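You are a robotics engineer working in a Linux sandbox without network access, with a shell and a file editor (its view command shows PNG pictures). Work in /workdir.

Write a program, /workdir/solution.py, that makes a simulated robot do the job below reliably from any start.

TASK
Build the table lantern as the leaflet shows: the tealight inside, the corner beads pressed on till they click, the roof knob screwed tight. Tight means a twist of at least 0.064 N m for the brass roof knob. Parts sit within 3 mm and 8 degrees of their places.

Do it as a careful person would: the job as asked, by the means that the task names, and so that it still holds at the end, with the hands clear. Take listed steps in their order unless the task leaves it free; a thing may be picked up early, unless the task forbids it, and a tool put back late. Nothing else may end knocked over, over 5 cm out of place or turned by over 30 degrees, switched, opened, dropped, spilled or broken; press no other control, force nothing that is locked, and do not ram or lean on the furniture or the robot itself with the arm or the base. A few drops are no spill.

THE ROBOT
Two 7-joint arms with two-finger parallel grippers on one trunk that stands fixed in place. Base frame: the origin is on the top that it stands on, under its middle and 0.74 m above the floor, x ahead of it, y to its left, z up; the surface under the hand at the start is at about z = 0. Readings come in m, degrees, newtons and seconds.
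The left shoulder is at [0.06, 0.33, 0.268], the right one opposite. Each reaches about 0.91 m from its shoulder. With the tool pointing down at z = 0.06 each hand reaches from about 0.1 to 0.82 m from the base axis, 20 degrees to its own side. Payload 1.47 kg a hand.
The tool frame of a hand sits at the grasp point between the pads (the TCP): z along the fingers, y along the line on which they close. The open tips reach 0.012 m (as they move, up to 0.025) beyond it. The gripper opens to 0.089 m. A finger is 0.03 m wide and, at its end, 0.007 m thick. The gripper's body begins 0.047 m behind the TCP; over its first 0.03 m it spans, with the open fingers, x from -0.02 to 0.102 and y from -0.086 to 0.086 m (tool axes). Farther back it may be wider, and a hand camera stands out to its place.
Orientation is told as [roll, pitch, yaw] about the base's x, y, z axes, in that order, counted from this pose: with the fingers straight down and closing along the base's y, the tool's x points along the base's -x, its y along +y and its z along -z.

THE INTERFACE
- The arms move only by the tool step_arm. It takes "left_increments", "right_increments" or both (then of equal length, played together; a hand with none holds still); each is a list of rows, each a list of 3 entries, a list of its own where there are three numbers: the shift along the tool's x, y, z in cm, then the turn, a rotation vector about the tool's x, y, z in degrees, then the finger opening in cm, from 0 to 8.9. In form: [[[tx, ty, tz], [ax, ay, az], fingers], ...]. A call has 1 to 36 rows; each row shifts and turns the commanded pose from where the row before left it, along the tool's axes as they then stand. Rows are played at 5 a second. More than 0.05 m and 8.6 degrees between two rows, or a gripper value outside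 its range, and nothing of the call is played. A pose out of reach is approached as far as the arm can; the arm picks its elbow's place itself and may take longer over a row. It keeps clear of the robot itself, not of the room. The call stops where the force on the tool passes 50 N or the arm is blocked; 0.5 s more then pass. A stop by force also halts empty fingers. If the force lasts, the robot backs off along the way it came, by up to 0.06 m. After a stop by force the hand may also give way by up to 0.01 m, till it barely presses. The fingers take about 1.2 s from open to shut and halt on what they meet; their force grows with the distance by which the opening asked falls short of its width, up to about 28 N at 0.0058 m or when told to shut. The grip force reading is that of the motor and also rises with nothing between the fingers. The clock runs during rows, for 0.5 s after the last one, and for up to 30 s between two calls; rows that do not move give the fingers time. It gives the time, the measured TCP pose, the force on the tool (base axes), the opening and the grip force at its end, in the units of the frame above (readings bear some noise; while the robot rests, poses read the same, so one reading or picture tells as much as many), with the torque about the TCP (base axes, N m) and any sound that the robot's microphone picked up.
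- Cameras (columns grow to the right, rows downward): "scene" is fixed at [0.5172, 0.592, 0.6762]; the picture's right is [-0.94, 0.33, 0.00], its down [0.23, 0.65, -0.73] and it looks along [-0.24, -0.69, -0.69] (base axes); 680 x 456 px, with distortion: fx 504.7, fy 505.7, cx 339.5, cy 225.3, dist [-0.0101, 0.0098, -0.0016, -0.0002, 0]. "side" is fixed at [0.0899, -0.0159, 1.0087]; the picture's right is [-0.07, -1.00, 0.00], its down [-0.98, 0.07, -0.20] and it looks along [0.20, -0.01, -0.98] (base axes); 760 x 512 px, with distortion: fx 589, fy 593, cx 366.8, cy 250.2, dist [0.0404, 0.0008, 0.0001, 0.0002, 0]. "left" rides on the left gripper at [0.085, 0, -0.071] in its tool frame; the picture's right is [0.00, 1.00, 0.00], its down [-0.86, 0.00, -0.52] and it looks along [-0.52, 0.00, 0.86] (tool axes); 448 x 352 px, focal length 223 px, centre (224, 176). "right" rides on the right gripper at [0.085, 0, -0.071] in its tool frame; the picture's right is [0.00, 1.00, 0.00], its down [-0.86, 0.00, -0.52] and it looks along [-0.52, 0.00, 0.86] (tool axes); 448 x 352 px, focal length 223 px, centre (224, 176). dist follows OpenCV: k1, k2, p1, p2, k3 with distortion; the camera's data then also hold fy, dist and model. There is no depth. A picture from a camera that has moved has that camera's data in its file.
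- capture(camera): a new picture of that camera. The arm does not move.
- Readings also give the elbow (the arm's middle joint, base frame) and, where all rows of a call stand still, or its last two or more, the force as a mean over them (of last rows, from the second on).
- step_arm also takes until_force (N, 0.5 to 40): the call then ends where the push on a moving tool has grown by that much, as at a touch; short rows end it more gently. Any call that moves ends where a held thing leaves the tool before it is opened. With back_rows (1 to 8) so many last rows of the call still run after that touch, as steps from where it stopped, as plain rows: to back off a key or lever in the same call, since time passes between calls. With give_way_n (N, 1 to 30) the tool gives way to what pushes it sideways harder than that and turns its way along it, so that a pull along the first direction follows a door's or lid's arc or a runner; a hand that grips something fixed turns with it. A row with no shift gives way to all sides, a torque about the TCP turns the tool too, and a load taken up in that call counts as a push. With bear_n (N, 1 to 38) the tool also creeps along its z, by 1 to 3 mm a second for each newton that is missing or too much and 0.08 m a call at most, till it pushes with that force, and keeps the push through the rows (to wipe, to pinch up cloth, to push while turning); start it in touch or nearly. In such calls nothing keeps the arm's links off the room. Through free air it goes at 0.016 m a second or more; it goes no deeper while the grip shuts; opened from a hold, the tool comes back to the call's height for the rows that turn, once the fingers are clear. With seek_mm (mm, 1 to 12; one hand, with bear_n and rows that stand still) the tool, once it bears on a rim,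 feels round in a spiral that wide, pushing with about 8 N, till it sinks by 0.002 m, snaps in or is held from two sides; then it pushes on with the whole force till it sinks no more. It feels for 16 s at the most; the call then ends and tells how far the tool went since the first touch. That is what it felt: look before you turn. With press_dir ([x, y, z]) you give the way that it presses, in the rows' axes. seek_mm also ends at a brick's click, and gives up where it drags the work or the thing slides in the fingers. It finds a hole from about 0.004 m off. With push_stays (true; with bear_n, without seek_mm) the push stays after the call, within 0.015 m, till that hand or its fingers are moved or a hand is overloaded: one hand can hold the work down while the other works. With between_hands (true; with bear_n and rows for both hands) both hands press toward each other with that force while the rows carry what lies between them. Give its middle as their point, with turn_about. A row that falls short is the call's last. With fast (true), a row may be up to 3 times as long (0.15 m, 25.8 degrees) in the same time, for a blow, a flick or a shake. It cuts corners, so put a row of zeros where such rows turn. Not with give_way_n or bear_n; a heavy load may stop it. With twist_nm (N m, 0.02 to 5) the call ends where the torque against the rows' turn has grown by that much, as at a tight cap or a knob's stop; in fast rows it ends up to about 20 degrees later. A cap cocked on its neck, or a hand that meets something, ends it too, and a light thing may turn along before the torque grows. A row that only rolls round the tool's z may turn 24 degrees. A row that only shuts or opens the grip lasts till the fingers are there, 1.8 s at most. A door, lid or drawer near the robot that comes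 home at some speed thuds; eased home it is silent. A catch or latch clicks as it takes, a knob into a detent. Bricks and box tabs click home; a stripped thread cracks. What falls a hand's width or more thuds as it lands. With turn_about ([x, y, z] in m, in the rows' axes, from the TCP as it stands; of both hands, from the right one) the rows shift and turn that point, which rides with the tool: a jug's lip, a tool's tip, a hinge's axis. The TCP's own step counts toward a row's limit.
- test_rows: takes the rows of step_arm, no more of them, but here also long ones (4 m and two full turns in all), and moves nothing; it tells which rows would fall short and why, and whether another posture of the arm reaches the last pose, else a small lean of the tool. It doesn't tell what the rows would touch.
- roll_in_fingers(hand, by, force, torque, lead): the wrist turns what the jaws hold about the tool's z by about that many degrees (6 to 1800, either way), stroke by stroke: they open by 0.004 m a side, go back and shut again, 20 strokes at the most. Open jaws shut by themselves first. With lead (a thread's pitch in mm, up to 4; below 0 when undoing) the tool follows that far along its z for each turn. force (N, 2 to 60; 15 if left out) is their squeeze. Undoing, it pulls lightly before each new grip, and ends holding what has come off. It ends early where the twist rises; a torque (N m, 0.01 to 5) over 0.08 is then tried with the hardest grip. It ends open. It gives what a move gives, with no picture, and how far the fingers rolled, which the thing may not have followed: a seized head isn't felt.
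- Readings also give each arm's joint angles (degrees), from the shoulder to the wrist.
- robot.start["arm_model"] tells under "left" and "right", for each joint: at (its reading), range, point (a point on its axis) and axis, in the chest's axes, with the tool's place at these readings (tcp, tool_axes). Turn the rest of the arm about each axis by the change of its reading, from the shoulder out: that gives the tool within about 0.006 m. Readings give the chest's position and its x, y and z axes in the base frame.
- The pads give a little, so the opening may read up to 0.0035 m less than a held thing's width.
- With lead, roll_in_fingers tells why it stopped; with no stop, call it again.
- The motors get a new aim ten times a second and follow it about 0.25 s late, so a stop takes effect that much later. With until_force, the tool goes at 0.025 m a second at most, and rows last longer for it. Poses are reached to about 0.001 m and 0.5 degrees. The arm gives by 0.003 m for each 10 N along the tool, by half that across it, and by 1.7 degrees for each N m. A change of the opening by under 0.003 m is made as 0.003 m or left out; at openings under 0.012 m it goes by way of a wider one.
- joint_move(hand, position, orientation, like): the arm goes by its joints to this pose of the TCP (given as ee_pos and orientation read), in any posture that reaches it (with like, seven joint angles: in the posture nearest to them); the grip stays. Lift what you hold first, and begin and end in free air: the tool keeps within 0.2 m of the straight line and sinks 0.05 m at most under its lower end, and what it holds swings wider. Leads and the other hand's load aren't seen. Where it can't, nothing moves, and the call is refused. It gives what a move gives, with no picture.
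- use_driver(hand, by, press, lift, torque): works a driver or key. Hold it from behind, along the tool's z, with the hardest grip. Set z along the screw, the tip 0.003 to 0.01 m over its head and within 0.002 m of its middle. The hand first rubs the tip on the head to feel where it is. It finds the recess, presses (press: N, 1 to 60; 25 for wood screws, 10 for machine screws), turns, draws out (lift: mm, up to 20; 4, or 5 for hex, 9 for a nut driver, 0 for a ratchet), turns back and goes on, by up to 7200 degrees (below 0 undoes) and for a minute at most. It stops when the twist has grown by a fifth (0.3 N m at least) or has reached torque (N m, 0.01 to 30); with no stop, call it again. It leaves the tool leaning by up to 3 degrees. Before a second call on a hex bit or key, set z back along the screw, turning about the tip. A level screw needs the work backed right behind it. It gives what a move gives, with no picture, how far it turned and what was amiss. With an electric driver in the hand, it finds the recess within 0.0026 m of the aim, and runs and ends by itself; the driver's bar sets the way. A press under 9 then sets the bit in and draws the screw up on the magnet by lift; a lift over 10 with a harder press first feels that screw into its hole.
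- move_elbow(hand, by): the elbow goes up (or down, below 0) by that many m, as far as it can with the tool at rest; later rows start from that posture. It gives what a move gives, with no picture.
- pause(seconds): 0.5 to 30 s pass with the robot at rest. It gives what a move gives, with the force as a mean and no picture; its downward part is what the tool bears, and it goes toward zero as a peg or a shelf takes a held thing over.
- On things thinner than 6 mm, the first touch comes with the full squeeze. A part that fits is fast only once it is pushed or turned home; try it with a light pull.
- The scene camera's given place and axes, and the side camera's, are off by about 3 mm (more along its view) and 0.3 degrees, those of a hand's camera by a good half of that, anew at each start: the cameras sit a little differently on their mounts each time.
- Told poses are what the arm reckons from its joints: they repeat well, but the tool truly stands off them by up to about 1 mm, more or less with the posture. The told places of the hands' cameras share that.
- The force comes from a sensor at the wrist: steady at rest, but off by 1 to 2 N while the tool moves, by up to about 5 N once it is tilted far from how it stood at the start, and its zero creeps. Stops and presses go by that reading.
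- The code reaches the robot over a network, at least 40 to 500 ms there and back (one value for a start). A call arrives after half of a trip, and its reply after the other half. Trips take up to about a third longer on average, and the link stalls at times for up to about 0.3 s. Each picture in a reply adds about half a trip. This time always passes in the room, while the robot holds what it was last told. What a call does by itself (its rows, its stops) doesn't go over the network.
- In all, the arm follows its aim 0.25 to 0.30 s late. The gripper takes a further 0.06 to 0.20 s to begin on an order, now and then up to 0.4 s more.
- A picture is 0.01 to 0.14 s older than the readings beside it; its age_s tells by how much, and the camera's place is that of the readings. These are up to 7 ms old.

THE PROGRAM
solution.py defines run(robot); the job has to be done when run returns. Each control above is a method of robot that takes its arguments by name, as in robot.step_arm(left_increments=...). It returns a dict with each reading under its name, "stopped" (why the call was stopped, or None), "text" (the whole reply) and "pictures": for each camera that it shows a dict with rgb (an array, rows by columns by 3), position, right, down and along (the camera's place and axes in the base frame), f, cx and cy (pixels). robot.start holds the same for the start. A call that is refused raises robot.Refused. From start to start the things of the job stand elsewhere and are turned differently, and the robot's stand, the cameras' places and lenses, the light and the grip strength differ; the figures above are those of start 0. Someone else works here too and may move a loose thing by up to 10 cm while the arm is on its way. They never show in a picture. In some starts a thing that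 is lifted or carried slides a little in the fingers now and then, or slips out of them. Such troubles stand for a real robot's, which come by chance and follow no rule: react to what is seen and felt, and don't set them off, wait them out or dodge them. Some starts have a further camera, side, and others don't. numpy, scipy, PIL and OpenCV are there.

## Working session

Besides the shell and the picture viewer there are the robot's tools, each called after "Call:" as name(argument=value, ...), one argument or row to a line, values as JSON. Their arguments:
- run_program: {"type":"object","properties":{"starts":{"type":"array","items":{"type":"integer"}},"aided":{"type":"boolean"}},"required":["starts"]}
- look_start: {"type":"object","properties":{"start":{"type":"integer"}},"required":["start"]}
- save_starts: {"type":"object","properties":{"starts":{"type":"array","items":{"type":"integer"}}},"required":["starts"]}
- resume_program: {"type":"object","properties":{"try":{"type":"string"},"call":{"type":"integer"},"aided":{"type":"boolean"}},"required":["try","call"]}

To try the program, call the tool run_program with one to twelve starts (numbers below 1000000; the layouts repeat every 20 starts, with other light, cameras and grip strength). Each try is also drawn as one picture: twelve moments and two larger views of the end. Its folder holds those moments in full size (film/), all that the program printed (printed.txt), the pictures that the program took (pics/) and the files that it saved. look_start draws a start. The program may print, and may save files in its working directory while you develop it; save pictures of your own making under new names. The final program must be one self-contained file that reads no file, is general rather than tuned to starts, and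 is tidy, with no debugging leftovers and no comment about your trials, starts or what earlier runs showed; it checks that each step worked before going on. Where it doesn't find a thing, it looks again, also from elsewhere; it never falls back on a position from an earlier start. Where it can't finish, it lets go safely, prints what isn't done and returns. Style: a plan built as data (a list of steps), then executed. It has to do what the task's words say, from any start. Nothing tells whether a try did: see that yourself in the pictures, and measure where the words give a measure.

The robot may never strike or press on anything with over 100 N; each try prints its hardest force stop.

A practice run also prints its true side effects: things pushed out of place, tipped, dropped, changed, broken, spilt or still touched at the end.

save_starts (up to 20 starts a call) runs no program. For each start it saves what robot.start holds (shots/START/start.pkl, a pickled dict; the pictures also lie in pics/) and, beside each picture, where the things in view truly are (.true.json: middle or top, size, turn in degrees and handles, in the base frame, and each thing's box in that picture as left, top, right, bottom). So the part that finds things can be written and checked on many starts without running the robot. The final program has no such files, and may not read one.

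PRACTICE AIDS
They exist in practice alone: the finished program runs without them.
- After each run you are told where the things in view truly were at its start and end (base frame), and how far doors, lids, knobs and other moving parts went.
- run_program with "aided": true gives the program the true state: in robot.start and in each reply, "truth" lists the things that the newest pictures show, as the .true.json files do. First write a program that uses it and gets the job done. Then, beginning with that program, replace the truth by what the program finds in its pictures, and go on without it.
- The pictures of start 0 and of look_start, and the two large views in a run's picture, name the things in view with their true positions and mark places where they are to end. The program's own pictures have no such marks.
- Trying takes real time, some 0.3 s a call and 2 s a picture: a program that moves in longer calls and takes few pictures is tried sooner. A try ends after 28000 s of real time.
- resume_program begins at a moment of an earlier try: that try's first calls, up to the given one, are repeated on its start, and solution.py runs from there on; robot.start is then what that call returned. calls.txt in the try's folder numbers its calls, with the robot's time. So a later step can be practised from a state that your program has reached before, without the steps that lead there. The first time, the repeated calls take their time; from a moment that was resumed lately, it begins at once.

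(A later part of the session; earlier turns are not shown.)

```bash
cd /workdir && cat src/g_job.py
```

```text
# ---------------------------------------------------------------- the work

HOVER, GENTLY, GUARD, MOUNT_SPREAD = 100.0, 4.0, 6.0, 1.7
SURVEY = {"left": (130, -100), "right": (-20, -250, -480)}
NUDGES = ((0, 0), (0, 0), (.9, 0), (-.9, 0), (0, .9), (0, -.9), (0, 0))
TIGHT = .064


class Job:
    """The robot at the bench. One hand works while the other waits at its side."""

    def __init__(self, robot):
        self.hands = [Hand(robot, side) for side in ("right", "left")]
        self.bench = Bench()

    @property
    def hand(self):
        return self.hands[0]

    @property
    def held(self):
        return self.hand.held

    # ------------------------------------------------ moving

    def go(self, *way, **options):
        """Moves all the way; the last stretch gets a second try, as the arm drifts and feels touches that are none."""
        hand = self.hand
        stopped = hand.move(*way, **options)
        if way and (stopped and "until_force" in options or not stopped and not hand.pose.near(way[-1], 3, 1.5)):
            self.check_grip()
            stopped = hand.move(way[-1], **options)
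        self.check_grip()
        if stopped or (way and not hand.pose.near(way[-1], 4, 2)):
            raise Trouble(stopped or "the arm fell short")

    def check_grip(self):
        if self.held and self.hand.width < self.held.grip.width - 2:
            raise Trouble(f"the {self.held.kind.name} has left the fingers")

    def aloft(self, pose):
        """A pose raised to the height of travel; a load goes no higher than it needs to clear the lantern."""
        height = TRAVEL
        if self.held:
            hanging = pose.p[2] - heights(placed(self.held.solid, pose))[0].min()
            height = heights(solid_of(self.bench.built))[1].max() + 22 + max(hanging, tip_reach(0))
        return pose.at_height(max(pose.p[2], height))

    def route(self, goal):
        """The way up, across and round the shoulder to a pose over the goal; a slim load goes round the lantern."""
        hand, obstacles, lantern = self.hand, self.bench.solid(), self.bench.lantern
        load = np.concatenate([gripper(hand.grip), solid_of([self.held] if self.held else [])])
        start, end = self.aloft(hand.aim), self.aloft(goal)
        a, b = (hand.polar(pose, hand.wrist(pose)) for pose in (start, end))
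        bearing, height = np.clip((a[1] + b[1]) / 2, -50, 50), max(a[2], b[2])
        middle = [hand.from_polar(min((a[0] + b[0]) / 2, 380), bearing, height, c[3] + bearing - c[1], *c[4:])
                  for c in (a, (a + b) / 2, b)]
        ways = [[start, end]] if abs(a[1] - b[1]) < 40 else []
        ways += [[start, middle[1], end], [start, middle[0], middle[2], end]]
        slim = self.held and self.held.grip.width <= POST.grip.width
        if slim:
            sides = [hand.from_polar(norm(out[:2]), heading(out), height, b[3] + heading(out) - b[1], *b[4:])
                     for out in lantern.at(on_ring(140, 0, 8)) - hand.shoulder]
            sides = [side for side in sides if effort(hand, side, hand.grip, obstacles) < 15]
            ways += [[*way[:-1], side, end] for way in ways[:2] for side in sides]

        def merit(way):
            poses = [pose for pose in hand.path(way, 24) if pose.p[2] >= min(start.p[2], end.p[2]) - 1]
            over = sum(max(0, 110 - norm((pose.p - lantern.p)[:2])) for pose in poses) if slim else 0
            return min([20] + [room_for(pose, load, obstacles) for pose in poses]) - over / 40 - len(poses) / 20

        return max(ways, key=merit)

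    def reaches(self, goal):
        """Asks the robot whether the hand can get to a pose; if not, it is left out of all plans."""
        if not self.hand.reaches(self.route(goal) + [goal]):
            self.hand.barred.append(goal)
        return goal not in self.hand.barred

    def travel(self, goal, grip=None):
        """Goes to a pose, and down to it with care."""
        hand, grip = self.hand, None if self.held else grip
        if not hand.aim.at_height(0).near(goal.at_height(0), 15, 10):
            start, *way = self.route(goal)
            self.go(start)
            self.go(*way, grip=grip)
            if hand.elbow[2] < 400 and hand.margin(way[-1]) > 60:
                hand.do("move_elbow", by=.3)
                self.go(way[-1])
        self.go(goal, grip=grip, **({"until_force": GUARD} if goal.p[2] < hand.aim.p[2] - 1 else {}))

    def rise(self):
        """Goes up to the height of travel, by a step aside where the other arm is in the way."""
        hand = self.hand
        top, aside = hand.aim.at_height(max(hand.aim.p[2], TRAVEL)), vec(25, 25 * hand.sign, 0)
        hand.move(top, until_force=25)
        if hand.pose.p[2] < top.p[2] - 10:
            hand.move(hand.aim.shifted(aside), top.shifted(aside), until_force=GUARD)

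    def park(self):
        self.travel(tool_down(140, 640 * self.hand.sign, LOOKOUT, 160 * self.hand.sign))

    def use(self, hand):
        if hand is not self.hand:
            self.park()
            self.hands.reverse()

    # ------------------------------------------------ looking

    def look_from(self, pose):
        """A picture from a pose, or from as near to it as the hand gets."""
        with contextlib.suppress(Trouble):
            self.travel(pose, OPEN)
        return self.hand.look()

    def survey(self, variant=0):
        """Pictures of the whole table; each variant is taken from other places."""
        x, turn = ((320, 0), (230, 30), (400, -30))[variant]
        views = []
        for hand in list(self.hands):
            self.use(hand)
            views += [self.look_from(tool_down(x, y, LOOKOUT, (90 + turn) * hand.sign)) for y in SURVEY[hand.side]]
        self.bench.views = views
        return views

    def look_over(self, place):
        """Pictures of a place from high above, from two sides."""
        for wrist in (-60, 60):
            yield self.look_from(self.hand.over(place, 308, wrist))

    def outlooks(self, last_seen=None):
        """Sets of pictures: round where a thing was last seen, then of the whole table from ever other places."""
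        if last_seen is not None:
            yield list(self.look_over(last_seen))
        for variant in (1, 2, 0):
            yield self.survey(variant)

    def look_round(self, part):
        """Close pictures of a part from all sides, by the hand that has most of them in reach."""
        bench, middle = self.bench, part.pose.at(part.kind.middle)
        obstacles, top = np.concatenate([bench.solid(), part.solid]), heights(part.solid)[1].max()
        offsets = ((60, 75), (60, 120), (0, 120), (-60, 120), (0, 200))[not part.kind.radius:]

        def places(hand):
            for wrist in (-130, -45, 45, 130):
                over = hand.over(middle, top, wrist, radii=(0, np.inf))
                poses = [over.nudged((back, 0, -height, 0, 0, 0)) for back, height in offsets]
                yield [pose for pose in poses
                       if effort(hand, pose, OPEN, obstacles) < 60 and not bench.clutter(pose, OPEN, 115)]

        self.use(max(self.hands, key=lambda hand: sum(min(len(poses), 2 - hand.dazzled) for poses in places(hand))))
        for poses in places(self.hand):
            if pose := next(filter(self.reaches, poses), None):
                yield self.look_from(pose)

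    def search_stock(self, kind):
        """Looks from other places for a thing that the first survey has missed."""
        for views in self.outlooks():
            for part in self.bench.find(kind, views):
                return part
        raise GiveUp(f"the {kind.name} is nowhere to be seen")

    def search(self, kind, last_seen, seats=()):
        """Finds a part wherever it has got to, and makes sure of it from close by."""
        bench = self.bench
        for views in self.outlooks(last_seen):
            if part := bench.locate(kind, views, .35, seats):
                close = list(self.look_round(part))
                if part := bench.locate(kind, close if len(close) > 1 else views, .5, seats, part.pose):
                    return part
        raise GiveUp(f"the {kind.name} is nowhere to be seen")

    def search_lantern(self):
        """Finds the lantern anew, by its base or by its frame, not far from where it was."""
        before = self.bench.lantern
        for views in self.outlooks(before.p):
            guesses = [upright(*pose.p[:2], 0, before.yaw + wrap(pose.yaw - before.yaw, 90))
                       for kind in (BASE, replace(FRAME, rest=POST_TOP)) for pose, _ in candidates(kind, views, 6)
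                       if norm((pose.p - before.p)[:2]) < 220]
            with contextlib.suppress(Missing):
                return self.measure_lantern(views, guesses, 0 if self.hand.mount.any() else MOUNT_SPREAD)
        raise GiveUp("the lantern is nowhere to be seen")

    def measure(self, part, view, trust):
        """Puts a loose part's pose right from a close picture.

        A trusted pose gives way only to a clearly better one, and a faint trace of the part bears it out.
        """
        kind, askew, blinds = part.kind, part.pose.lean > 0, grown(self.bench.solid(without=part)[1:], -.6)
        edges = kind.edges_at(part.pose)
        shifts, turns = ((0,), kind.stances[:1]) if askew else ((-8, -4, 0, 4, 8), kind.stances)
        spread = (1, 1, 1, .5, .5, .5) if askew else (3, 3, .2, kind.lean, .3, 4)
        pose, share = max((fit(edges, part.pose.nudged((x, y, 0, *turn)), [view], spread, (5, 3, 2, 1.5), blinds)
                           for x in shifts for y in shifts for turn in turns),
                          key=lambda result: result[1] + trust * result[0].near(part.pose, 4, 8))
        if share < .4:
            if (share > .2 and trust) or hidden(part.pose.at(kind.body), view.camera.p, blinds).mean() > .6:
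                return
            raise Missing(part)
        if kind is POST and pose.inverse().at(view.camera.p)[2] > 150:
            pose = pose @ upright(0, 0, 0, groove_turn(view, pose, trust / 2))
        part.pose = kind.levelled(pose) if askew else standing(kind, pose).at_height(part.pose.p[2])

    def measure_lantern(self, views, guesses=(), mount_spread=0):
        bench = self.bench
        held = [Part(self.held.kind, self.hand.pose @ self.held.pose)] if self.held else []
        blinds = np.concatenate([FIXTURES[1:], solid_of(bench.loose), grown(solid_of(held), 1)])
        spread = (3, 3, .6, .15, .15, 2)
        pose, share = max((fit(bench.lantern_edges, guess, views, spread, reaches, blinds, mount_spread)
                           for guess in (standing(BASE, bench.lantern), *guesses)
                           for reaches in ((4, 3, 2, 1.5), (12, 8, 5, 3, 2, 1.5))), key=lambda result: result[1])
        if share < .5:
            raise Missing(bench.built[0])
        bench.lantern = pose

    def measure_held(self, view):
        """Finds how the part lies between the pads, where it may have slid down or swung since it was taken.

        Once it has given trouble, it may also have been taken off its middle.
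        """
        kind, pads = self.held.kind, upright(*view.tool.at((0, 0, PAD)), view.tool.yaw)
        part = pads.inverse() @ view.tool @ self.held.taken

        def edges(eye):
            return placed(kind.edges_anywhere(part.inverse().at(eye)), part)

        spread = vec(.6, .4, 2, .2 * kind.swing, kind.swing, .25 * kind.swing)
        pads = fit(edges, pads, [view], spread * (0, 1, 0, 1, 0, 1), (2.5, 1.5))[0]
        samples = edges(pads.inverse().at(view.camera.p))
        shifts = [(0, 0, -slide) for slide in range(-3, int(self.held.grip.play) + 1)]
        shifts += [(aside, 0, 0) for aside in range(-9, 10) if self.held.troubles]
        slips = [vec(*shift, 0, swing, 0) for shift in shifts
                 for swing in np.unique(np.linspace(-3.5, 3.5, 15) * kind.swing)]
        slip = max(slips, key=lambda slip: view.agreement(placed(samples, pads.nudged(slip)))
                   - .003 * abs(slip).sum() - .02 * np.count_nonzero(slip))
        pose, share = fit(edges, pads.nudged(slip), [view], spread, (2.5, 2, 1.5))
        if share > .4:
            self.held.pose = view.tool.inverse() @ pose @ part

    def check_seat(self):
        """Looks whether the part that was built in last is in its place, if need be from high above as well."""
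        bench, kind = self.bench, self.bench.built[-1].kind
        seat = bench.lantern @ bench.built[-1].pose
        blinds = grown(placed(solid_of(bench.built[:-1]), bench.lantern), -.6)
        for view in itertools.chain([self.hand.look()], self.look_over(seat.p)):
            if fit(kind.edges_anywhere, seat, [view], (1, 1, .5, .3, .3, 1.5), blinds=blinds)[1] > .5:
                return
        bench.built.pop()
        raise Missing(Part(kind, seat))

    # ------------------------------------------------ handling

    def choose(self, step, parts):
        """Picks the hand that best fetches one of the parts, a fallen one first; gives part, grip and hold."""
        bench, hands, seat = self.bench, self.hands, self.bench.lantern @ step.seat
        for _ in range(40):
            options = []
            for part in parts:
                if part.kind is POST and part.pose.lean > 60:
                    part.pose = handier_end(bench, hands, part)
                cost, *way = best_carry(bench, hands, part, seat)
                relay = cost == np.inf or part.pose.lean > 60
                if relay and seat_effort(bench, hands, part.kind, step.seat, part) < np.inf:
                    cost, *way = best_relay(bench, hands, part, seat)
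                options += [((part.pose.lean == 0, relay, cost), part, *way)] if cost < np.inf else []
            if not options:
                break
            (_, relay, _), part, hand, grip, hold = least(options)
            self.use(hand)
            goal = best_seating(hand, part.kind, hold, seat, bench.solid(without=part))[1]
            if self.reaches(part.pose @ hold) and (relay or self.reaches(goal)):
                return part, grip, hold
        raise Crowded(parts)

    def make_room(self, step, parts):
        """Slides the lantern aside, by a rod or a part of it, till a part and its seat are within reach."""
        bench, options = self.bench, []
        self.survey()
        shift = clearing_shift(bench, self.hands, parts, step.seat)
        others = np.concatenate([FIXTURES, solid_of(bench.loose)])
        for handle in [part for part in bench.built if part.kind.symmetry and shift is not None]:
            for hand, hold in itertools.product(self.hands, holds(handle, replace(handle.kind.grip, tilts=(0,)))):
                tool, opening = bench.lantern @ handle.pose @ hold, handle.kind.grip.opening
                cost = (effort(hand, tool, opening, bench.solid()) + effort(hand, tool.shifted(shift), opening, others)
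                        + 20 * abs(tool.R[:, 0] @ shift) / norm(shift))
                options += [(cost, hand, opening, handle.pose @ hold)] if cost < np.inf else []
< truncated lines 289-380 >
...e grip in which it is fitted; tells whether that can be done."""
        (giver, taker), load = self.hands, self.held
        while True:
            cost, give, take = best_meeting(self.bench, giver, taker, load, self.bench.lantern @ step.seat)
            if cost == np.inf:
                return False
            if not taker.reaches([take]):
                taker.barred.append(take)
            elif self.reaches(give):
                break
        self.travel(give)
        part = Part(load.kind, giver.pose @ load.pose)
        self.hands.reverse()
        try:
            self.hover(part, load.kind.grip, take)
            self.grasp(part, load.kind.grip, take)
            self.hands.reverse()
        finally:
            self.let_go(-90 * self.hand.aim.R[:, 2])
            self.use(self.hands[1])
        return True

    def lower(self, goal, force=GENTLY):
        """Lowers the held part till it touches, a ball so slowly that it stays put between the pads.

        Gives how far the part then is above where the goal puts it.
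        """
        self.hand.move(goal.shifted(-12 * UP), until_force=force, shift=.9 if self.held.kind.radius else 4.5)
        self.check_grip()
        return self.hand.pose.p[2] - goal.p[2]

    def seating(self, step):
        """The tool's pose that brings the held part to its seat, or None."""
        bench, held = self.bench, self.held
        cost, goal = best_seating(self.hand, held.kind, held.pose.inverse(), bench.lantern @ step.seat, bench.solid())
        return goal if cost < np.inf and held.ready else None

    def set_down(self, spot):
        """Puts the held part down at a pose."""
        goal = spot @ self.held.pose.inverse()
        with self.heading_for(goal):
            self.travel(goal.shifted(30 * UP))
            self.measure_held(self.hand.look())
            goal = spot @ self.held.pose.inverse()
            self.travel(goal.shifted(15 * UP))
        self.lower(goal)
        self.bench.loose.append(Part(self.held.kind, spot))
        self.let_go()

    def put_aside(self, step):
        """Puts the held part where it can be taken up again for its step; a panel goes back into its slot."""
        bench, held, stance, options = self.bench, self.held, Pose(), []
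        lying = held.grip in held.kind.spares
        if held.kind.motif and not lying:
            cost, tool = best_seating(self.hand, held.kind, held.pose.inverse(), bench.homes[held.kind], bench.solid())
            if cost < np.inf:
                return self.set_down(tool @ held.pose)
        if lying:
            stance = min((held.kind.turned(Pose(-held.kind.middle), turn) for turn in on_ring(90, 0, 4)),
                         key=lambda pose: tilt_of(pose @ held.pose.inverse()))
        body = stance.at(held.kind.body)
        stance, radius = stance.shifted((1.5 - body[:, 2].min()) * UP), np.linalg.norm(body[:, :2], axis=1).max()
        hold = (stance @ held.pose.inverse()).shifted(held.grip.under * UP)
        onward = best_relay if lying else best_carry
        for spot, room in bench.free_spots()[:150:3]:
            if room <= min(radius + 12, 55) or len(options) == 5:
                break
            cost, there = least((effort(self.hand, there @ hold, held.grip.opening, bench.solid()), there @ stance)
                                for there in twins(BEAD, Pose(spot)))
            if cost < 30 and self.reaches(there @ held.pose.inverse()):
                way = onward(bench, self.hands, Part(held.kind, there), bench.lantern @ step.seat)
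                options.append((cost + min(way[0], 600), there))
        if not options:
            raise GiveUp(f"there is no room to put the {held.kind.name} down")
        self.set_down(least(options)[1])

    def bring(self, step):
        """Gets the step's part into its seat, by way of the other hand or the table if need be."""
        for _ in range(5):
            if not (self.held or self.take(step)):
                return
            held, promising = self.held, self.held.troubles < 2
            while promising and (goal := self.seating(step)):
                if self.reaches(goal):
                    return self.insert(step, goal)
            if not (promising and held.grip in held.kind.spares and self.hand_over(step)):
                self.put_aside(step)
                if not (promising and held.ready):
                    self.retrieve(step.kind, self.bench.loose.pop().pose.p)
        raise Trouble(f"found no grip on the {step.kind.name} that gets it to its place")

    def line_up(self, step, goal):
        """Hovers over the seat and measures it and the held part; gives the tool's pose that seats the part."""
        bench, above = self.bench, (step.entry - step.seat.p[2] + 22) * UP
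        hosts = [part for part in bench.built if part.kind is step.host and norm((part.pose.p - step.seat.p)[:2]) < 60]
        for _ in range(3):
            self.travel(goal.shifted(above))
            view, planned = self.hand.look(), goal @ self.held.pose
            self.measure_held(view)
            self.measure_lantern([view])
            where = bench.lantern
            if hosts:
                blinds = np.concatenate([grown(bench.solid()[1:], -.6), grown(placed(self.held.solid, view.tool), 1)])
                edges = edges_of(hosts, bench.built)
                pose, share = fit(edges, where, [view], (.6, .6, .1, 0, 0, .5), (3, 2, 1.5), blinds)
                where = pose if share > .5 else where
            seat = where @ step.seat
            turn = wrap(seat.yaw - planned.yaw, step.kind.symmetry) if step.kind.symmetry else 0
            goal, before = upright(*seat.p, planned.yaw + turn) @ self.held.pose.inverse(), goal
            if effort(self.hand, goal, self.held.grip.opening, bench.solid()) == np.inf:
                raise Trouble(f"the {step.kind.name} has to be turned or taken anew")
            if goal.near(before, 4, 2):
                break
        return goal

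    def insert(self, step, goal):
        """Lowers the held part into its seat; where it lands on a rim, lifts it and tries again."""
        depth = step.entry - step.seat.p[2]
        for nudge in NUDGES:
            goal = self.line_up(step, goal).shifted(rz(self.hand.pose.yaw) @ (*nudge, 0))
            self.go(goal.shifted((depth + 5) * UP), until_force=GUARD)
            left = self.lower(goal)
            if 2 < left < depth - 3 and not step.kind.radius:
                left = self.lower(goal, 2 * GENTLY)
            if left <= step.slack:
                return
            self.go(goal.shifted((depth + 22) * UP), until_force=20)
        self.held.ready = False
        raise Trouble(f"the {step.kind.name} does not go in")

    def press(self, part):
        """Presses a bead with the shut fingers until it clicks, with a fresh start where it jams."""
        hand = self.hand
        for nudge in NUDGES[1:5]:
            top = self.bench.lantern.at(part.pose.p + BEAD_HEIGHT * UP)
            goal = tool_down(*(top + (*nudge, tip_reach(0))), hand.aim.yaw)
            self.travel(goal.shifted(25 * UP), grip=0)
            hand.move(goal.shifted(-3 * UP), until_force=GENTLY, shift=4.5)
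            if hand.pose.p[2] < goal.p[2] - 2:
                self.bench.built.remove(part)
                raise Missing(Part(BEAD, self.bench.lantern @ part.pose))
            for force in (12, 20, 29, 38):
                hand.move(rest=8, bear_n=force, give_way_n=2)
                if "snap" in hand.heard or (force > 12 and hand.pose.p[2] > goal.p[2] + 3):
                    break
            hand.move(rest=3, bear_n=1, give_way_n=2)
            hand.move(hand.aim.shifted(30 * UP))
            if "snap" in hand.heard:
                return
            self.measure_lantern([hand.look()])
        raise Trouble("the bead did not click")

    def tighten(self):
        """Turns the knob on in small steps while bearing on it; gives the most twist that it has held."""
        hand = self.hand
        hand.move(grip=KNOB.grip.opening, rest=4)
        idle, most = hand.twist, 0
        hand.move(grip=0)
        if abs(hand.width - KNOB.grip.width) > 2:
            raise Missing(Part(KNOB, hand.pose))
        for _ in range(10):
            hand.move(hand.aim.nudged((0, 0, 0, 0, 0, 2.5)), rest=4, bear_n=GENTLY)
            most = max(most, hand.twist - idle)
            if most > 1.45 * TIGHT:
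                break
        hand.move(grip=KNOB.grip.opening)
        return most

    # ------------------------------------------------ the steps

    def take_stock(self, step):
        """Finds the base and the laid-out parts."""
        bench = self.bench
        for hand in self.hands:
            hand.move(hand.aim.at_height(LOOKOUT))
        self.use(self.hands[1])
        views = self.survey()
        bench.lantern = (bench.find(BASE, views) or [self.search_stock(BASE)])[0].pose
        bench.lantern = upright(*bench.lantern.p, wrap(bench.lantern.yaw, 90))
        for kind, count in STOCK:
            bench.loose += bench.find(kind, views, count)
        if not any(part.kind is RACK for part in bench.loose):
            bench.loose.append(self.search_stock(RACK))
        bench.loose += list(bench.implied())

    def calibrate(self, step):
        """Learns how each hand's camera is mounted by looking at the base from all round."""
        for hand in list(self.hands):
            self.use(hand)
            views = [self.look_from(hand.over(self.bench.lantern.p, height, wrist))
                     for height, wrist in ((TRAVEL, -135), (ROD_TOP + 45, -45), (TRAVEL, 45), (ROD_TOP + 45, 135))]
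            self.measure_lantern(views, mount_spread=MOUNT_SPREAD)

    def seated(self, step):
        return next((part for part in self.bench.built if part.pose is step.seat), None)

    def fit_part(self, step):
        if not self.seated(step):
            self.bring(step)
            self.bench.built.append(Part(step.kind, step.seat))
            self.let_go()
            if not step.kind.radius:
                self.check_seat()

    def press_on(self, step):
        self.fit_part(step)
        if "snap" not in self.hand.heard:
            self.measure_lantern([self.hand.look()])
            self.press(self.seated(step))

    def screw_on(self, step):
        """Sets the knob on its stud and turns it until it is tight."""
        self.bring(step)
        hand, self.hand.held = self.hand, None
        for _ in range(6):
            if hand.do("roll_in_fingers", by=720, force=20, torque=.08, lead=.7) and self.tighten() > 1.3 * TIGHT:
                self.bench.built.append(Part(KNOB, step.seat))
                hand.move(hand.aim.shifted(45 * UP))
                return
        raise Trouble("the knob does not get tight")

    def stand_back(self, step):
        self.park()

    # ------------------------------------------------ when a step goes wrong

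    def recover(self, step, trouble):
        """Gets the hand clear and finds what has been dropped or moved."""
        hand, bench = self.hand, self.bench
        lost = trouble.part if isinstance(trouble, Missing) else None
        if self.held and hand.width < self.held.grip.width - 2:
            lost, hand.held = Part(self.held.kind, hand.pose @ self.held.pose), None
        if self.held:
            self.held.troubles += not (lost and lost.kind is BASE)
        else:
            hand.move(grip=min(hand.width + 14, OPEN))
        self.rise()
        if lost and lost.kind is BASE:
            self.search_lantern()
        elif lost and not self.held:
            over_seat = lost not in bench.loose and norm((lost.pose.p - bench.lantern.at(step.seat.p))[:2]) < 30
            bench.loose = [part for part in bench.loose if part is not lost]
            self.retrieve(step.kind, lost.pose.p, [step.seat] * over_seat)
        elif isinstance(trouble, Crowded):
            self.make_room(step, trouble.parts)

    def leave_off(self, step):
        """Puts back what the hand holds and draws the hand away."""
        if self.held and self.hand.width > self.held.grip.width - 2:
            self.put_aside(step)
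        self.hand.held = None
        self.hand.move(grip=min(self.hand.width + 14, OPEN))
        self.rise()
        self.park()


# ---------------------------------------------------------------- the plan

@dataclass
class Step:
    """The seat is in the lantern's frame. At entry the part's underside passes the first rim that it can land on,
    and within slack of its seat it is home. The host is the sort of part that it goes into."""
    name: str
    action: Callable
    kind: Kind = None
    seat: Pose = None
    entry: float = 0
    slack: float = 2
    host: Kind = None


STOCK = ((LEAFLET, 1), (RACK, 1), (FRAME, 1), (ROOF, 1), (RED, 1), (GREEN, 1), (BLUE, 1), (YELLOW, 1),
         (DISH, 1), (TEALIGHT, 1), (KNOB, 1), (BEAD, 4))
SIDES = ((BLUE, 0), (GREEN, 270), (YELLOW, 180), (RED, 90))

PLAN = [
    Step("find the parts", Job.take_stock),
    Step("calibrate the hands' cameras", Job.calibrate),
    Step("dish into the base", Job.fit_part, DISH, upright(0, 0, 14), entry=BASE_TOP),
    Step("tealight into the dish", Job.fit_part, TEALIGHT, upright(0, 0, 16), entry=28, slack=4, host=DISH),
    *[Step(f"post {k + 1} onto its rod", Job.fit_part, POST, upright(*corner, 14, 90 * k), entry=ROD_TOP, slack=8)
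      for k, corner in enumerate(CORNERS)],
    *[Step(f"{kind.name} between its posts", Job.fit_part, kind, upright(0, 0, 0, turn) @ upright(0, ROD, BASE_TOP),
           entry=POST_TOP, slack=8, host=POST) for kind, turn in SIDES],
    Step("frame onto the rods", Job.fit_part, FRAME, upright(0, 0, POST_TOP), entry=ROD_TOP),
    *[Step(f"bead {k + 1} pressed on till it clicks", Job.press_on, BEAD, upright(*corner, 123), entry=ROD_TOP, slack=4)
      for k, corner in enumerate(CORNERS)],
    Step("roof onto the frame", Job.fit_part, ROOF, upright(0, 0, 116), entry=123, slack=2.5, host=FRAME),
    Step("knob screwed tight", Job.screw_on, KNOB, upright(0, 0, 170.3), entry=174, slack=2.8, host=ROOF),
    Step("hands clear", Job.stand_back),
]
TRIES = 10


def attempt(job, step, failures):
    """Does a step, and again after each trouble; tells whether it is done."""
    trouble = None
    for _ in range(TRIES):
        try:
            if trouble:
                job.recover(step, trouble)
            step.action(job, step)
            return True
        except failures as error:
            print(f"{step.name}: {error}")
            trouble = error
            if isinstance(error, GiveUp):
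                break
    return False


def run(robot):
    job, failures = Job(robot), (Trouble, robot.Refused)
    for number, step in enumerate(PLAN):
        if not attempt(job, step, failures):
            print("Not done: " + "; ".join(step.name for step in PLAN[number:]))
            attempt(job, replace(step, name="let go", action=Job.leave_off), failures)
            return
    print("The lantern is built.")
```

```bash
cd /workdir && sed -n 285,385p src/g_job.py; cat bs.py; python bs.py 042,043,044,046,049 bead | tail -30
```

```text
                tool, opening = bench.lantern @ handle.pose @ hold, handle.kind.grip.opening
                cost = (effort(hand, tool, opening, bench.solid()) + effort(hand, tool.shifted(shift), opening, others)
                        + 20 * abs(tool.R[:, 0] @ shift) / norm(shift))
                options += [(cost, hand, opening, handle.pose @ hold)] if cost < np.inf else []
        if not options:
            raise GiveUp("moving the lantern does not bring it within reach")
        _, hand, opening, hold = least(options)
        self.use(hand)
        self.travel((bench.lantern @ hold).shifted(70 * UP), opening)
        self.measure_lantern([hand.look()])
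        self.go(bench.lantern @ hold, until_force=GENTLY)
        self.go(grip=0)
        start = hand.pose
        hand.move(hand.aim.shifted(shift), until_force=15)
        bench.lantern = bench.lantern.shifted((hand.pose.p - start.p) * (1, 1, 0))
        self.go(grip=opening)
        self.go(hand.aim.shifted(70 * UP), until_force=GUARD)
        self.measure_lantern([hand.look()])

    def retrieve(self, kind, last_seen=None, seats=()):
        """Finds a part anew. A ball whose hole shows is rolled under the finger tips, as between two rails."""
        part = self.search(kind, last_seen, seats)
        for _ in range(5):
            if part.hole is None or not (stroke := best_stroke(self.bench, self.hand, part)):
                break
            hand, (start, end) = self.hand, stroke
            self.travel(start.shifted(15 * UP), RAILS * kind.radius)
            hand.move(start.shifted(-4 * UP), until_force=GENTLY, shift=4.5)
            start = hand.pose.shifted(-1.3 * UP)
            hand.move(start, end.at_height(start.p[2]), until_force=15, shift=4)
            self.go(hand.aim.shifted(30 * UP))
            part = self.search(kind, (start.p + end.p) / 2)
        self.bench.loose.append(part)

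    def take(self, step):
        """Picks up a part for the step; tells whether it did, as a ball that sits on its pin is only gripped."""
        bench, kind = self.bench, step.kind
        if not any(part.kind is kind for part in bench.loose):
            self.retrieve(kind)
        parts = [part for part in bench.loose if part.kind is kind]
        for _ in range(4):
            part, grip, hold = self.choose(step, parts)
            parts, tool = [part], part.pose @ hold
            self.hover(part, grip, tool)
            if tool.near(part.pose @ hold, 12, 8):
                break
        self.grasp(part, grip, tool)
        bench.loose.remove(part)
        bench.homes.setdefault(kind, standing(kind, part.pose))
        if kind.radius and self.held.ready and norm(part.pose.p - bench.lantern.at(step.seat.p)) < 6:
            return False
        self.go(self.hand.aim.shifted(25 * way_out(tool)), until_force=20)
        self.go(self.aloft(self.hand.aim))
        return True

    @contextlib.contextmanager
    def heading_for(self, tool):
        """If the hand meets something on its way to a pose, that pose is left out of all plans."""
        self.hand.barred.append(tool)
        yield
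        self.hand.barred.remove(tool)

    def hover(self, part, grip, tool):
        with self.heading_for(tool):
            self.travel(tool.shifted(HOVER * way_out(tool)), grip.opening)
        self.measure(part, self.hand.look(), trust=0)

    def grasp(self, part, grip, tool):
        """Goes down to a part, takes a last look and shuts the fingers on it."""
        hand, out, by_edges = self.hand, way_out(tool), grip.opening == OPEN
        tool = part.pose @ nearest_hold(part, grip, tool)
        with self.heading_for(tool):
            self.travel(tool.shifted(HOVER * out))
            self.go(tool.shifted(8 * by_edges * out), until_force=GENTLY)
        self.measure(part, hand.look(), trust=.3)
        hold = nearest_hold(part, grip, tool)
        tool = part.pose @ hold
        if by_edges:
            hand.move(tool.shifted(6 * out), tool.shifted(-3 * out), until_force=2.5, shift=2)
        elif not hand.pose.near(tool, 1.3, .8):
            self.go(tool, until_force=GENTLY)
        hand.move(grip=(grip.width - 6) * by_edges)
        if abs(hand.width - grip.width) > 2:
            raise Missing(part)
        miss = hand.pose.inverse() @ tool
        taken = Pose(miss.p * (1, 0, 1), rot(turn_of(miss.R) * (0, 1, 0))) @ hold.inverse()
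        hand.heard = self.hands[1].heard = ""
        hand.held = Load(part.kind, taken, None, grip, taken, grip == part.kind.grip and part.hole is None)

    def let_go(self, back=45 * UP):
        self.hand.held = None
        self.go(grip=self.hand.width + 17)
        self.go(self.hand.aim.shifted(back), until_force=GUARD)

    def hand_over(self, step):
        """Has the other hand take the held part in the grip in which it is fitted; tells whether that can be done."""
        (giver, taker), load = self.hands, self.held
        while True:
            cost, give, take = best_meeting(self.bench, giver, taker, load, self.bench.lantern @ step.seat)
            if cost == np.inf:
                return False
import glob,re,sys,collections
rows=[]
for d in sorted(sum((glob.glob(f'runs/{r}_*') for r in sys.argv[1].split(',')),[])):
    cur=None;step=''
    for l in open(d+'/log.txt'):
        if '==' in l: step=l.split('== ')[1]
        if not step.startswith(sys.argv[2]): cur=None;continue
        m=re.search(r"choose.*tilt (\d+)/\d+ w",l)
        if m: cur=[d[5:].replace('_start',':'),l.split()[0],int(m[1]),[]];rows.append(cur)
        elif cur:
            m=re.search(r"lower (\S+)",l)
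            if m: cur[3].append(m[1]+('*' if '8.0)' in l else ''))
            if 'snap' in l: cur[3].append('S')
            if 'set_down' in l: cur[3].append('D')
            if '!!' in l: cur[3].append('!'+l.strip()[-10:])
rows=[r for r in rows if r[3]]
c=collections.Counter()
for r in rows:
    plain=len(r[3])<=2 and r[3][0][0]!='!' and r[3][0]!='FAIL' and float(r[3][0])<2 and 'D' not in r[3]
    if plain: c[r[2]]+=1
    else: print(r[0],r[1],'tilt',r[2],*r[3])
print('plain',dict(c))
044:107 634 tilt 0 8.4 7.4 8.4 1.4 S
044:109 928 tilt 0 2.4
044:117 726 tilt 0 6.7 5.4 -0.2 S
044:118 705 tilt 15 9.0 9.0 13.4 12.9 12.8 12.6 12.1 ! not go in 2.7 D
044:123 751 tilt 20 !he fingers
044:123 983 tilt 0 7.8 0.9 S
046:128 695 tilt 20 0.8 S !t of reach
046:128 829 tilt 15 3.1 S
046:129 713 tilt 0 9.5 2.9 S
046:130 627 tilt 0 10.3 10.2 9.8 2.6 S
046:132 712 tilt 0 6.9 0.2 S
046:133 659 tilt 0 6.5 0.9 S
046:133 802 tilt 35 -1.2 D
046:135 656 tilt 0 6.8 0.3 S
046:135 714 tilt 20 6.9 0.6 S
046:135 839 tilt 35 -1.1 D
049:143 776 tilt 0 2.5 S
049:143 828 tilt 30 10.9 10.5 10.7 2.4 S
049:152 745 tilt 0 6.6 7.6 6.6 7.3 1.5 S
049:152 828 tilt 15 11.7 10.8 10.3 3.4 S
049:154 758 tilt 0 !ere it was
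049:155 833 tilt 20 6.5 6.5 5.1 5.9 5.9 6.1 5.5 ! not go in 0.6 D
049:157 619 tilt 0 6.7 1.7 S
049:158 993 tilt 25 -0.3 D
049:160 786 tilt 0 !ere it was
049:160 870 tilt 0 !ere it was
049:160 1139 tilt 20 !e tool got
049:160 1169 tilt 20 !e tool got !t of reach !thin reach !ands clear
049:161 782 tilt 20 7.1 7.2 7.5 7.1 7.2 6.8 6.9 ! not go in -1.9 D
plain {0: 127, 10: 21, 20: 39, 15: 6, 30: 9, 40: 1}
```

```bash
cd /workdir && cat src/f_bench.py; grep -n "BEAD\b\|KNOB\b" src/d_parts.py; grep -n "class Grip" -A22 src/d_parts.py; grep -n "class Load" -A25 src/*.py | head -60
```

```text
# ---------------------------------------------------------------- what is where

TRAVEL, LOOKOUT = 260.0, 380.0
ARM_FOOT = np.concatenate([column(64, (0, 12)), column(56, (0, 330)), box((-135, 0), (-30, 30), (0, 45))])
WALL = box((730, 760), (-900, 900), (0, 900))
FIXTURES = np.concatenate([box((-300, 900), (-900, 900), (-20, 0)), WALL, column(50, (0, 70)),
                           box((-110, 60), (-28, 28), (70, 105)), box((-120, 25), (-22, 22), (105, 500)),
                           placed(ARM_FOOT, upright(60, 330)), placed(ARM_FOOT, upright(60, -330))])
SHOULDERS = np.concatenate([placed(column(100, (0, 400)), upright(60, y)) for y in (330, -330)])


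def standing(kind, pose):
    return upright(*pose.p[:2], kind.rest, pose.yaw if kind.symmetry else 0)


class Bench:
    """The parts on the table, and the lantern with what is built into it, in its own frame."""

    def __init__(self):
        self.views, self.loose, self.homes, self.lantern = [], [], {}, None
        self.built = [Part(BASE, Pose())]

    def solid(self, without=None):
        lantern = [placed(solid_of(self.built), self.lantern)] if self.lantern else []
        return np.concatenate([FIXTURES, solid_of([part for part in self.loose if part is not without])] + lantern)

    def lantern_edges(self, eye):
        edges = edges_of([part for part in self.built if part.kind in (BASE, POST, FRAME)], self.built)(eye)
        return edges[~hidden(edges[:, 0], eye, grown(solid_of(self.built), -.6))]

    def find(self, kind, views, count=1, enough=.3):
        """The likeliest parts of a kind in the pictures, apart from the things that are known."""
        known, found = grown(self.solid()[1:], 3), []
        for pose, likeness in candidates(kind, views, count + 10):
            if not inside(pose.at([(0, 0, 5)]), known).any() and len(found) < count + 3:
                pose, share = max((fit(kind.edges_in_rack, pose.nudged((0, 0, 0, *turn)), [view],
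                                       (4, 4, 0, kind.lean, 0, 5)) for view in views for turn in kind.stances),
                                  key=lambda result: result[1])
                found.append((likeness * share, Part(kind, standing(kind, pose))))
        found.sort(key=lambda result: -result[0])
        return [part for score, part in found[:count] if score > enough]

    def implied(self):
        """What comes with the things that are known: the posts on their rack, the boards under panels and frame."""
        panels = np.array([part.pose.p for part in self.loose if part.kind.motif])
        if len(panels) == 4:
            middle = panels.mean(0)
            yield Part(SLOTS, upright(*middle[:2], 0, heading(np.linalg.svd(panels - middle)[2][0])))
        for part in self.loose:
            if part.kind is RACK:
                yield from (Part(POST, part.pose @ Pose(peg)) for peg in PEGS)
            elif part.kind is FRAME:
                yield Part(STAND, part.pose.at_height(0) @ upright(0, 0, 0, rail_turn(self.views, part.pose)))

    def bears(self, part):
        """Whether a part could rest where it is: on the table or on things of this job, and not sunk into any."""
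        things = self.solid()[len(FIXTURES):]
        height = heights(part.solid)[0].min()
        borne = height < 5 + np.ptp(part.kind.body) / 12 or gap(part.solid, things) < 15
        return borne and inside(part.pose.at(part.kind.body), grown(self.solid(), -2)).mean() < .1

    def locate(self, kind, views, enough, seats, *guesses):
        """The likeliest part of a kind that may lie anywhere and any way round, or in one of the seats; or None."""
        known, best, seats = self.solid()[1:], None, [self.lantern @ seat for seat in seats]
        guesses = [*seats, *guesses, *(part.pose for part in self.find(kind, views, enough=.2))]
        plain = [(guess.nudged((0, 0, 0, *turn)), (4, 4, 1, kind.lean, .3, 5), .15)
                 for guess in guesses if guess.lean < 8 for turn in kind.stances]
        tumbled = [(kind.turned(kind.turned(guess, turn), (180 * (guess.lean > 90), 0, 0)), (4, 4, 4, 5, 5, 5), 0)
                   for guess in (*guesses, *tumbles(kind, views, grown(known, 2), 5)) for turn in kind.alike]
        for guess, spread, bonus in plain + tumbled:
            seeing = [view for view in views if view.sees(guess.at(kind.filling), grown(known, -2)).mean() > .4]
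            if len(seeing) > len(views) // 4:
                spread = vec(*spread) * np.repeat((1, kind.symmetry > 0), 3)
                pose, share = fit(kind.edges_at(guess), guess, seeing, spread, (6, 4, 3, 2, 1.5), grown(known, -.6))
                merit = share * (1 + bonus) * min(1, .3 + colouring(kind, pose, seeing, grown(known, -2)))
                seated = any(norm(pose.p - seat.p) < 4 for seat in seats)
                if merit > enough and (seated or self.bears(Part(kind, pose))):
                    best, enough = as_it_lies(kind, pose, seeing), merit
        return best

    def cluttered(self, points):
        """Which points no survey picture shows against bare felt."""
        return ~np.any([view.shows(points, "felt")[0] for view in self.views], 0)

    def clutter(self, tool, opening, below):
        """How many corners of the gripper, of those below a height, are not over bare felt; the lowest count most."""
        points = tool.at(hull(opening))
        points = points[points[:, 2] < below]
        return self.cluttered(points) @ np.where(points[:, 2] < 15, 12, 1)

    def free_spots(self):
        """Places on the bare felt, the roomiest first."""
        spots = lattice(np.arange(200, 480, 20), np.arange(-520, 280, 20), 0)
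        known, room = self.solid()[1:], np.zeros(len(spots))
        for radius in range(10, 100, 10):
            points = (spots[:, None] + on_ring(radius, 3)).reshape(-1, 3)
            free = ~(self.cluttered(points) | inside(points, grown(known, 5))).reshape(len(spots), -1).any(1)
            room[free & (room == radius - 10)] = radius
        return [(spots[k], room[k]) for k in np.argsort(-room, kind="stable")]


# ---------------------------------------------------------------- choosing grips

RAILS = 1.3    # the gap between finger tips that roll a ball, in its radii
MEETING_HEIGHT = 230.0
MEETING_PLACES = lattice((280, 400), (-130, 0, 130), MEETING_HEIGHT)


def twins(kind, pose):
    """The poses in which a part looks the same as in this one."""
    return [pose @ upright(0, 0, 0, turn) for turn in range(0, 360, kind.symmetry or 30)]


def holds(part, grip):
    """The poses of the tool, in a part's frame, in which it can hold the part without touching what that lies on."""
    lies = part.pose.p[2] < MEETING_HEIGHT - 40
    down = -np.sign(part.pose.R[2]) * (np.arange(3) == np.argmax(abs(part.pose.R[2]))) * lies
    ends = np.concatenate([corners(block) for block in fingers(grip.width)])
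    for tilt, twin, turn in itertools.product(grip.tilts, twins(part.kind, Pose()), grip.turns):
        aside = 8 + .75 * grip.inset
        rise = (16 - aside) * np.sin(np.radians(abs(tilt))) + grip.inset * np.cos(np.radians(tilt))
        lean = Pose(R=rot((0, tilt, 0))) @ Pose((aside * np.sign(tilt), 0, grip.inset - tip_reach(grip.width)))
        hold = twin @ tool_down(*grip.tips, turn).shifted(rise * UP) @ lean
        yield hold.shifted(down * min(0, 1 + max(part.kind.body @ down) - max(hold.at(ends) @ down)))
        if grip.under and part.pose.p[2] > grip.under + 4:
            yield hold.shifted(-grip.under * UP)


def nearest_hold(part, grip, tool):
    seen = part.pose.inverse() @ tool
    return max(holds(part, grip), key=lambda hold: np.sum(seen.R * hold.R) - norm(seen.p - hold.p) / 1000)


def way_out(tool):
    """The steepest way along the pads, in which the fingers go to a part and draw it out."""
    way = UP - tool.R[2, 1] * tool.R[:, 1]
    return way / norm(way)


def room_for(tool, solid, obstacles):
    """The gap between a solid that rides on the tool and the obstacles that rise beside it."""
    solid = placed(solid, tool)
    near = np.linalg.norm((obstacles[:, 0] - tool.p)[:, :2], axis=1) < 230 + np.linalg.norm(obstacles[:, 4], axis=1)
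    return gap(solid, obstacles[near & (heights(obstacles)[1] > heights(solid)[0].min() + 3)])


def effort(hand, tool, opening, obstacles):
    """How awkward it is to come down from the height of travel to a pose; infinite if it can't be done."""
    margin = min(hand.margin(tool), hand.margin(tool.at_height(TRAVEL)))
    wrist = hand.wrist(tool)
    if margin < 0 or abs(wrist) > 152 or tilt_of(tool) > 63 or any(tool.near(pose, 25, 8) for pose in hand.barred):
        return np.inf
    room = room_for(tool, gripper(opening), np.concatenate([obstacles, SHOULDERS]))
    if room < 2.5 or heights(placed(gripper(opening)[len(fingers(opening)):], tool))[0].min() < 14:
        return np.inf
    from_other_arm = norm((tool.p - hand.shoulder * (1, -1, 1))[:2])
    return (.015 * max(0, 50 - margin) ** 2 + .4 * max(0, 14 - room) ** 2 + max(0, 250 - from_other_arm)
            + .2 * max(0, abs(wrist) - 120) + .02 * abs(wrist - hand.joints[6]))


def best_seating(hand, kind, hold, seat, obstacles):
    """The least effort with which a hand can bring a part to its seat, and the tool's pose there."""
    return least((effort(hand, twin @ hold, kind.grip.opening, obstacles), twin @ hold) for twin in twins(kind, seat))


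def best_meeting(bench, giver, taker, load, seat):
    """The effort, and the poses of both tools, with which a part best changes hands so that it can be fitted."""
    kind, obstacles, options = load.kind, bench.solid(), [(np.inf, None, None)]
    given, body = load.pose.inverse(), gripper(load.grip.opening)
    for hold in holds(Part(kind, Pose()), replace(kind.grip, tilts=(0,))):
        if gap(placed(gripper(kind.grip.opening), hold), placed(body, given)) > 4:
            onward = min(best_seating(taker, kind, hold, seat, obstacles)[0], np.inf if kind.motif else 300)
            apart = np.cross(UP, given.R[:, 2]) / norm(given.R[:2, 2]) * tilt_of(given)
            for place, yaw, share in itertools.product(MEETING_PLACES, range(0, 360, 20), (.35, .5)):
                pose = Pose(place, rz(yaw) @ rot(share * apart))
                give, take = pose @ given, pose @ hold
                if giver.sign * (take.R - give.R)[1, 2] > .8 * norm((take.R - give.R)[:, 2]):
                    cost = (effort(giver, give, load.grip.opening, obstacles)
                            + effort(taker, take, kind.grip.opening, obstacles)
                            + onward + max(0, 130 - norm((place - bench.lantern.p)[:2])) / 4)
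                    options.append((cost, give, take))
    return least(options)


def pick_options(bench, hands, part, grips):
    """Effort, hand, grip and hold for each way to pick a part up, the easiest first."""
    obstacles, options = bench.solid(without=part), []
    for grip, (rank, hand) in itertools.product(grips, enumerate(hands)):
        for hold in holds(part, grip):
            tool = part.pose @ hold
            cost = effort(hand, tool, grip.opening, obstacles)
            if cost < np.inf:
                blind = hidden(tool.at([(0, 0, PAD)]), tool.at(CAMERA), obstacles[1:])[0]
                cost += (.5 * bench.clutter(tool, grip.opening, 200) + 1.5 * tilt_of(tool) + 12 * rank
                         + 1.5 * grip.under * hold.p[2] + 60 * blind + 100 * hand.dazzled)
                options.append((cost, hand, grip, hold))
    return sorted(options, key=lambda option: option[0])


def best_carry(bench, hands, part, seat):
    """Effort, hand, grip and hold with which a part best goes straight to its seat."""
    obstacles, best = bench.solid(without=part), (np.inf,)
    for cost, hand, grip, hold in pick_options(bench, hands, part, [part.kind.grip] * (part.hole is None))[:40]:
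        if cost < best[0]:
            best = least([best, (cost + best_seating(hand, part.kind, hold, seat, obstacles)[0], hand, grip, hold)])
    return best


def best_relay(bench, hands, part, seat=None):
    """Effort, hand, grip and hold with which a part is best picked up, to be put down or handed over."""
    kind, best = part.kind, (np.inf,)
    snug = replace(kind.grip, opening=kind.grip.width + 9, turns=(0, 6, 12, 18, 24), tilts=(0, 2, -2, 10, -10))
    grips = [replace(kind.grip, tilts=TILTS), *kind.spares] + [snug] * (kind.radius > 0)
    options = pick_options(bench, hands, part, grips)
    if not options and not kind.symmetry:
        options = pick_options(bench, hands, part, [replace(snug, tilts=(-35, -25, 25, 35))])
    for cost, hand, grip, hold in options[:12]:
        if seat and grip in kind.spares and cost < best[0]:
            taker = next(other for other in hands if other is not hand)
            cost += min(best_meeting(bench, hand, taker, Load(kind, hold.inverse(), grip=grip), seat)[0], 500)
        best = least([best, (cost, hand, grip, hold)])
    return best


def handier_end(bench, hands, post):
    """Either end of a lying post can count as its top; gives the pose in which it is easier to pick up."""
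    others = copy.copy(bench)
    others.loose = [part for part in bench.loose if part is not post]
    return min(post.pose, POST.turned(post.pose, (180, 0, 0)),
               key=lambda pose: best_relay(others, hands, Part(POST, pose))[0])


def seat_effort(bench, hands, kind, seat, without):
    """The least effort with which any hand in any hold can bring a part to a seat in the lantern."""
    part, obstacles = Part(kind, bench.lantern @ seat), bench.solid(without)
    return min(effort(hand, part.pose @ hold, kind.grip.opening, obstacles)
               for hold in holds(part, kind.grip) for hand in hands)


def best_stroke(bench, hand, part):
    """Where the finger tips start and end that roll a ball till its hole is underneath; None if there is no room."""
    radius, obstacles, strokes = part.kind.radius, bench.solid(without=part), []
    above_middle = radius * np.sqrt(1 - RAILS ** 2 / 4)
    over = part.pose.p + (radius + above_middle + tip_reach(RAILS * radius)) * UP
    for bearing in range(0, 360, 15):
        ahead, across = rz(bearing).T[:2]
        angle = np.arctan2(part.hole @ ahead, -part.hole[2]) % (2 * np.pi)
        track = part.pose.p + np.linspace(radius + 6, (angle + 2) * radius, 6)[:, None] * ahead + 3 * UP
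        if angle < 3.4 and abs(part.hole @ across) < .16 and not inside(track, grown(obstacles[1:], radius)).any():
            start = over - angle * above_middle / 2 * ahead
            end = start + angle * (radius + above_middle) * ahead
            for yaw in (bearing, bearing + 180):
                tools = [tool_down(*place, yaw) for place in (start, end)]
                cost = sum(effort(hand, tool, RAILS * radius, obstacles) for tool in tools)
                strokes.append((cost + 150 * abs(part.hole @ across) + 4 * bench.cluttered(track).sum(), tools))
    _, tools = least([(np.inf, None)] + strokes)
    return tools if part.pose.p[2] < 5 else None


def clearing_shift(bench, hands, parts, seat):
    """The shift of the lantern over bare felt after which one of the parts best gets to a seat, or None."""
    trial, options = copy.copy(bench), [(np.inf, None)]
    others, known = np.concatenate([FIXTURES[1:], solid_of(bench.loose)]), grown(bench.solid()[1:], 25)
    rim = placed(square(69, 3, ANY, 0, 4), bench.lantern)
    for distance, bearing in itertools.product((20, 40, 65, 100), range(0, 360, 15)):
        way = rz(bearing + bench.lantern.yaw)[:, 0]
        front = rim[np.cross(rim[:, 1], UP) @ way > .1, 0]
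        swept = np.vstack([front + stretch * way for stretch in range(4, distance + 8, 4)])
        if not inside(swept, grown(others, 4)).any() and bench.cluttered(swept[~inside(swept, known)]).sum() < 6:
            trial.lantern = bench.lantern.shifted(distance * way)
            cramped = (sum(max(0, 270 - norm((trial.lantern.p - hand.shoulder)[:2])) for hand in hands)
                       + sum(3 * max(0, 30 - gap(part.solid, placed(BASE.solid, trial.lantern)))
                             for part in bench.loose if part.kind.radius))
            cost = cramped + .4 * distance + seat_effort(trial, hands, parts[0].kind, seat, parts[0])
            if cost < least(options)[0]:
                options.append((cost + min(best_relay(trial, hands, part)[0] for part in parts), distance * way))
    return least(options)[1]
167:BEAD = Kind("bead", column(8, (0, 15)), lambda eye: ball(eye, vec(0, 0, 7), 8.5, LESS_GREEN),
174:KNOB = Kind("knob", column(9.5, (0, 17.5)), lambda eye: ball(eye, vec(0, 0, 8), 9.6, BRASSY),
13:class Grip:
14-    """A way to hold a sort of part."""
15-    tips: tuple            # where the finger tips go
16-    width: float           # what they meet there
17-    opening: float
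18-    play: float            # how far the part can slide before it falls
19-    turns: tuple = (0,)    # the turns of the tool that will do
20-    tilts: tuple = TILTS
21-    inset: float = 0       # how much deeper than usual a tilted tool reaches
22-    under: float = 0       # how much deeper the tips go where there is room under the part
23-
24-
25-@dataclass(eq=False)
26-class Kind:
27-    """A sort of part. A sign is points, colours and whether the points show them; the first sign lies on the part."""
28-    name: str
29-    solid: np.ndarray
30-    edges: Callable = None
31-    signs: list = None
32-    grip: Grip = None      # the grip in which it is fitted
33-    spares: tuple = ()     # the grips in which it can be picked up when it has fallen over
34-    symmetry: float = 0    # the least turn that leaves it the same; 0 for a round part
35-    rest: float = 0        # how high it stands when it is laid out
src/d_parts.py:220:class Load(Part):
src/d_parts.py-221-    """A part between the fingers; its pose is in the tool's frame."""
src/d_parts.py-222-    grip: Grip = None
src/d_parts.py-223-    taken: Pose = None    # its pose when the fingers shut on it
src/d_parts.py-224-    ready: bool = True    # it is held so that it can be fitted
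src/d_parts.py-225-    troubles: int = 0     # how often its step has gone wrong since it was taken
src/d_parts.py-226-
src/d_parts.py-227-
src/d_parts.py-228-def solid_of(parts):
src/d_parts.py-229-    return np.concatenate([np.zeros((0, 5, 3))] + [part.solid for part in parts])
src/d_parts.py-230-
src/d_parts.py-231-
src/d_parts.py-232-def edges_of(parts, among):
src/d_parts.py-233-    """The edges of some parts of an assembly, without those that later parts cover."""
src/d_parts.py-234-    def edges(eye):
src/d_parts.py-235-        each = [part.edges(eye) for part in parts]
src/d_parts.py-236-        covers = [grown(solid_of(among[among.index(part) + 1:]), 1.5) for part in parts]
src/d_parts.py-237-        return np.concatenate([own[~inside(own[:, 0], cover)] for own, cover in zip(each, covers)])
src/d_parts.py-238-    return edges
```

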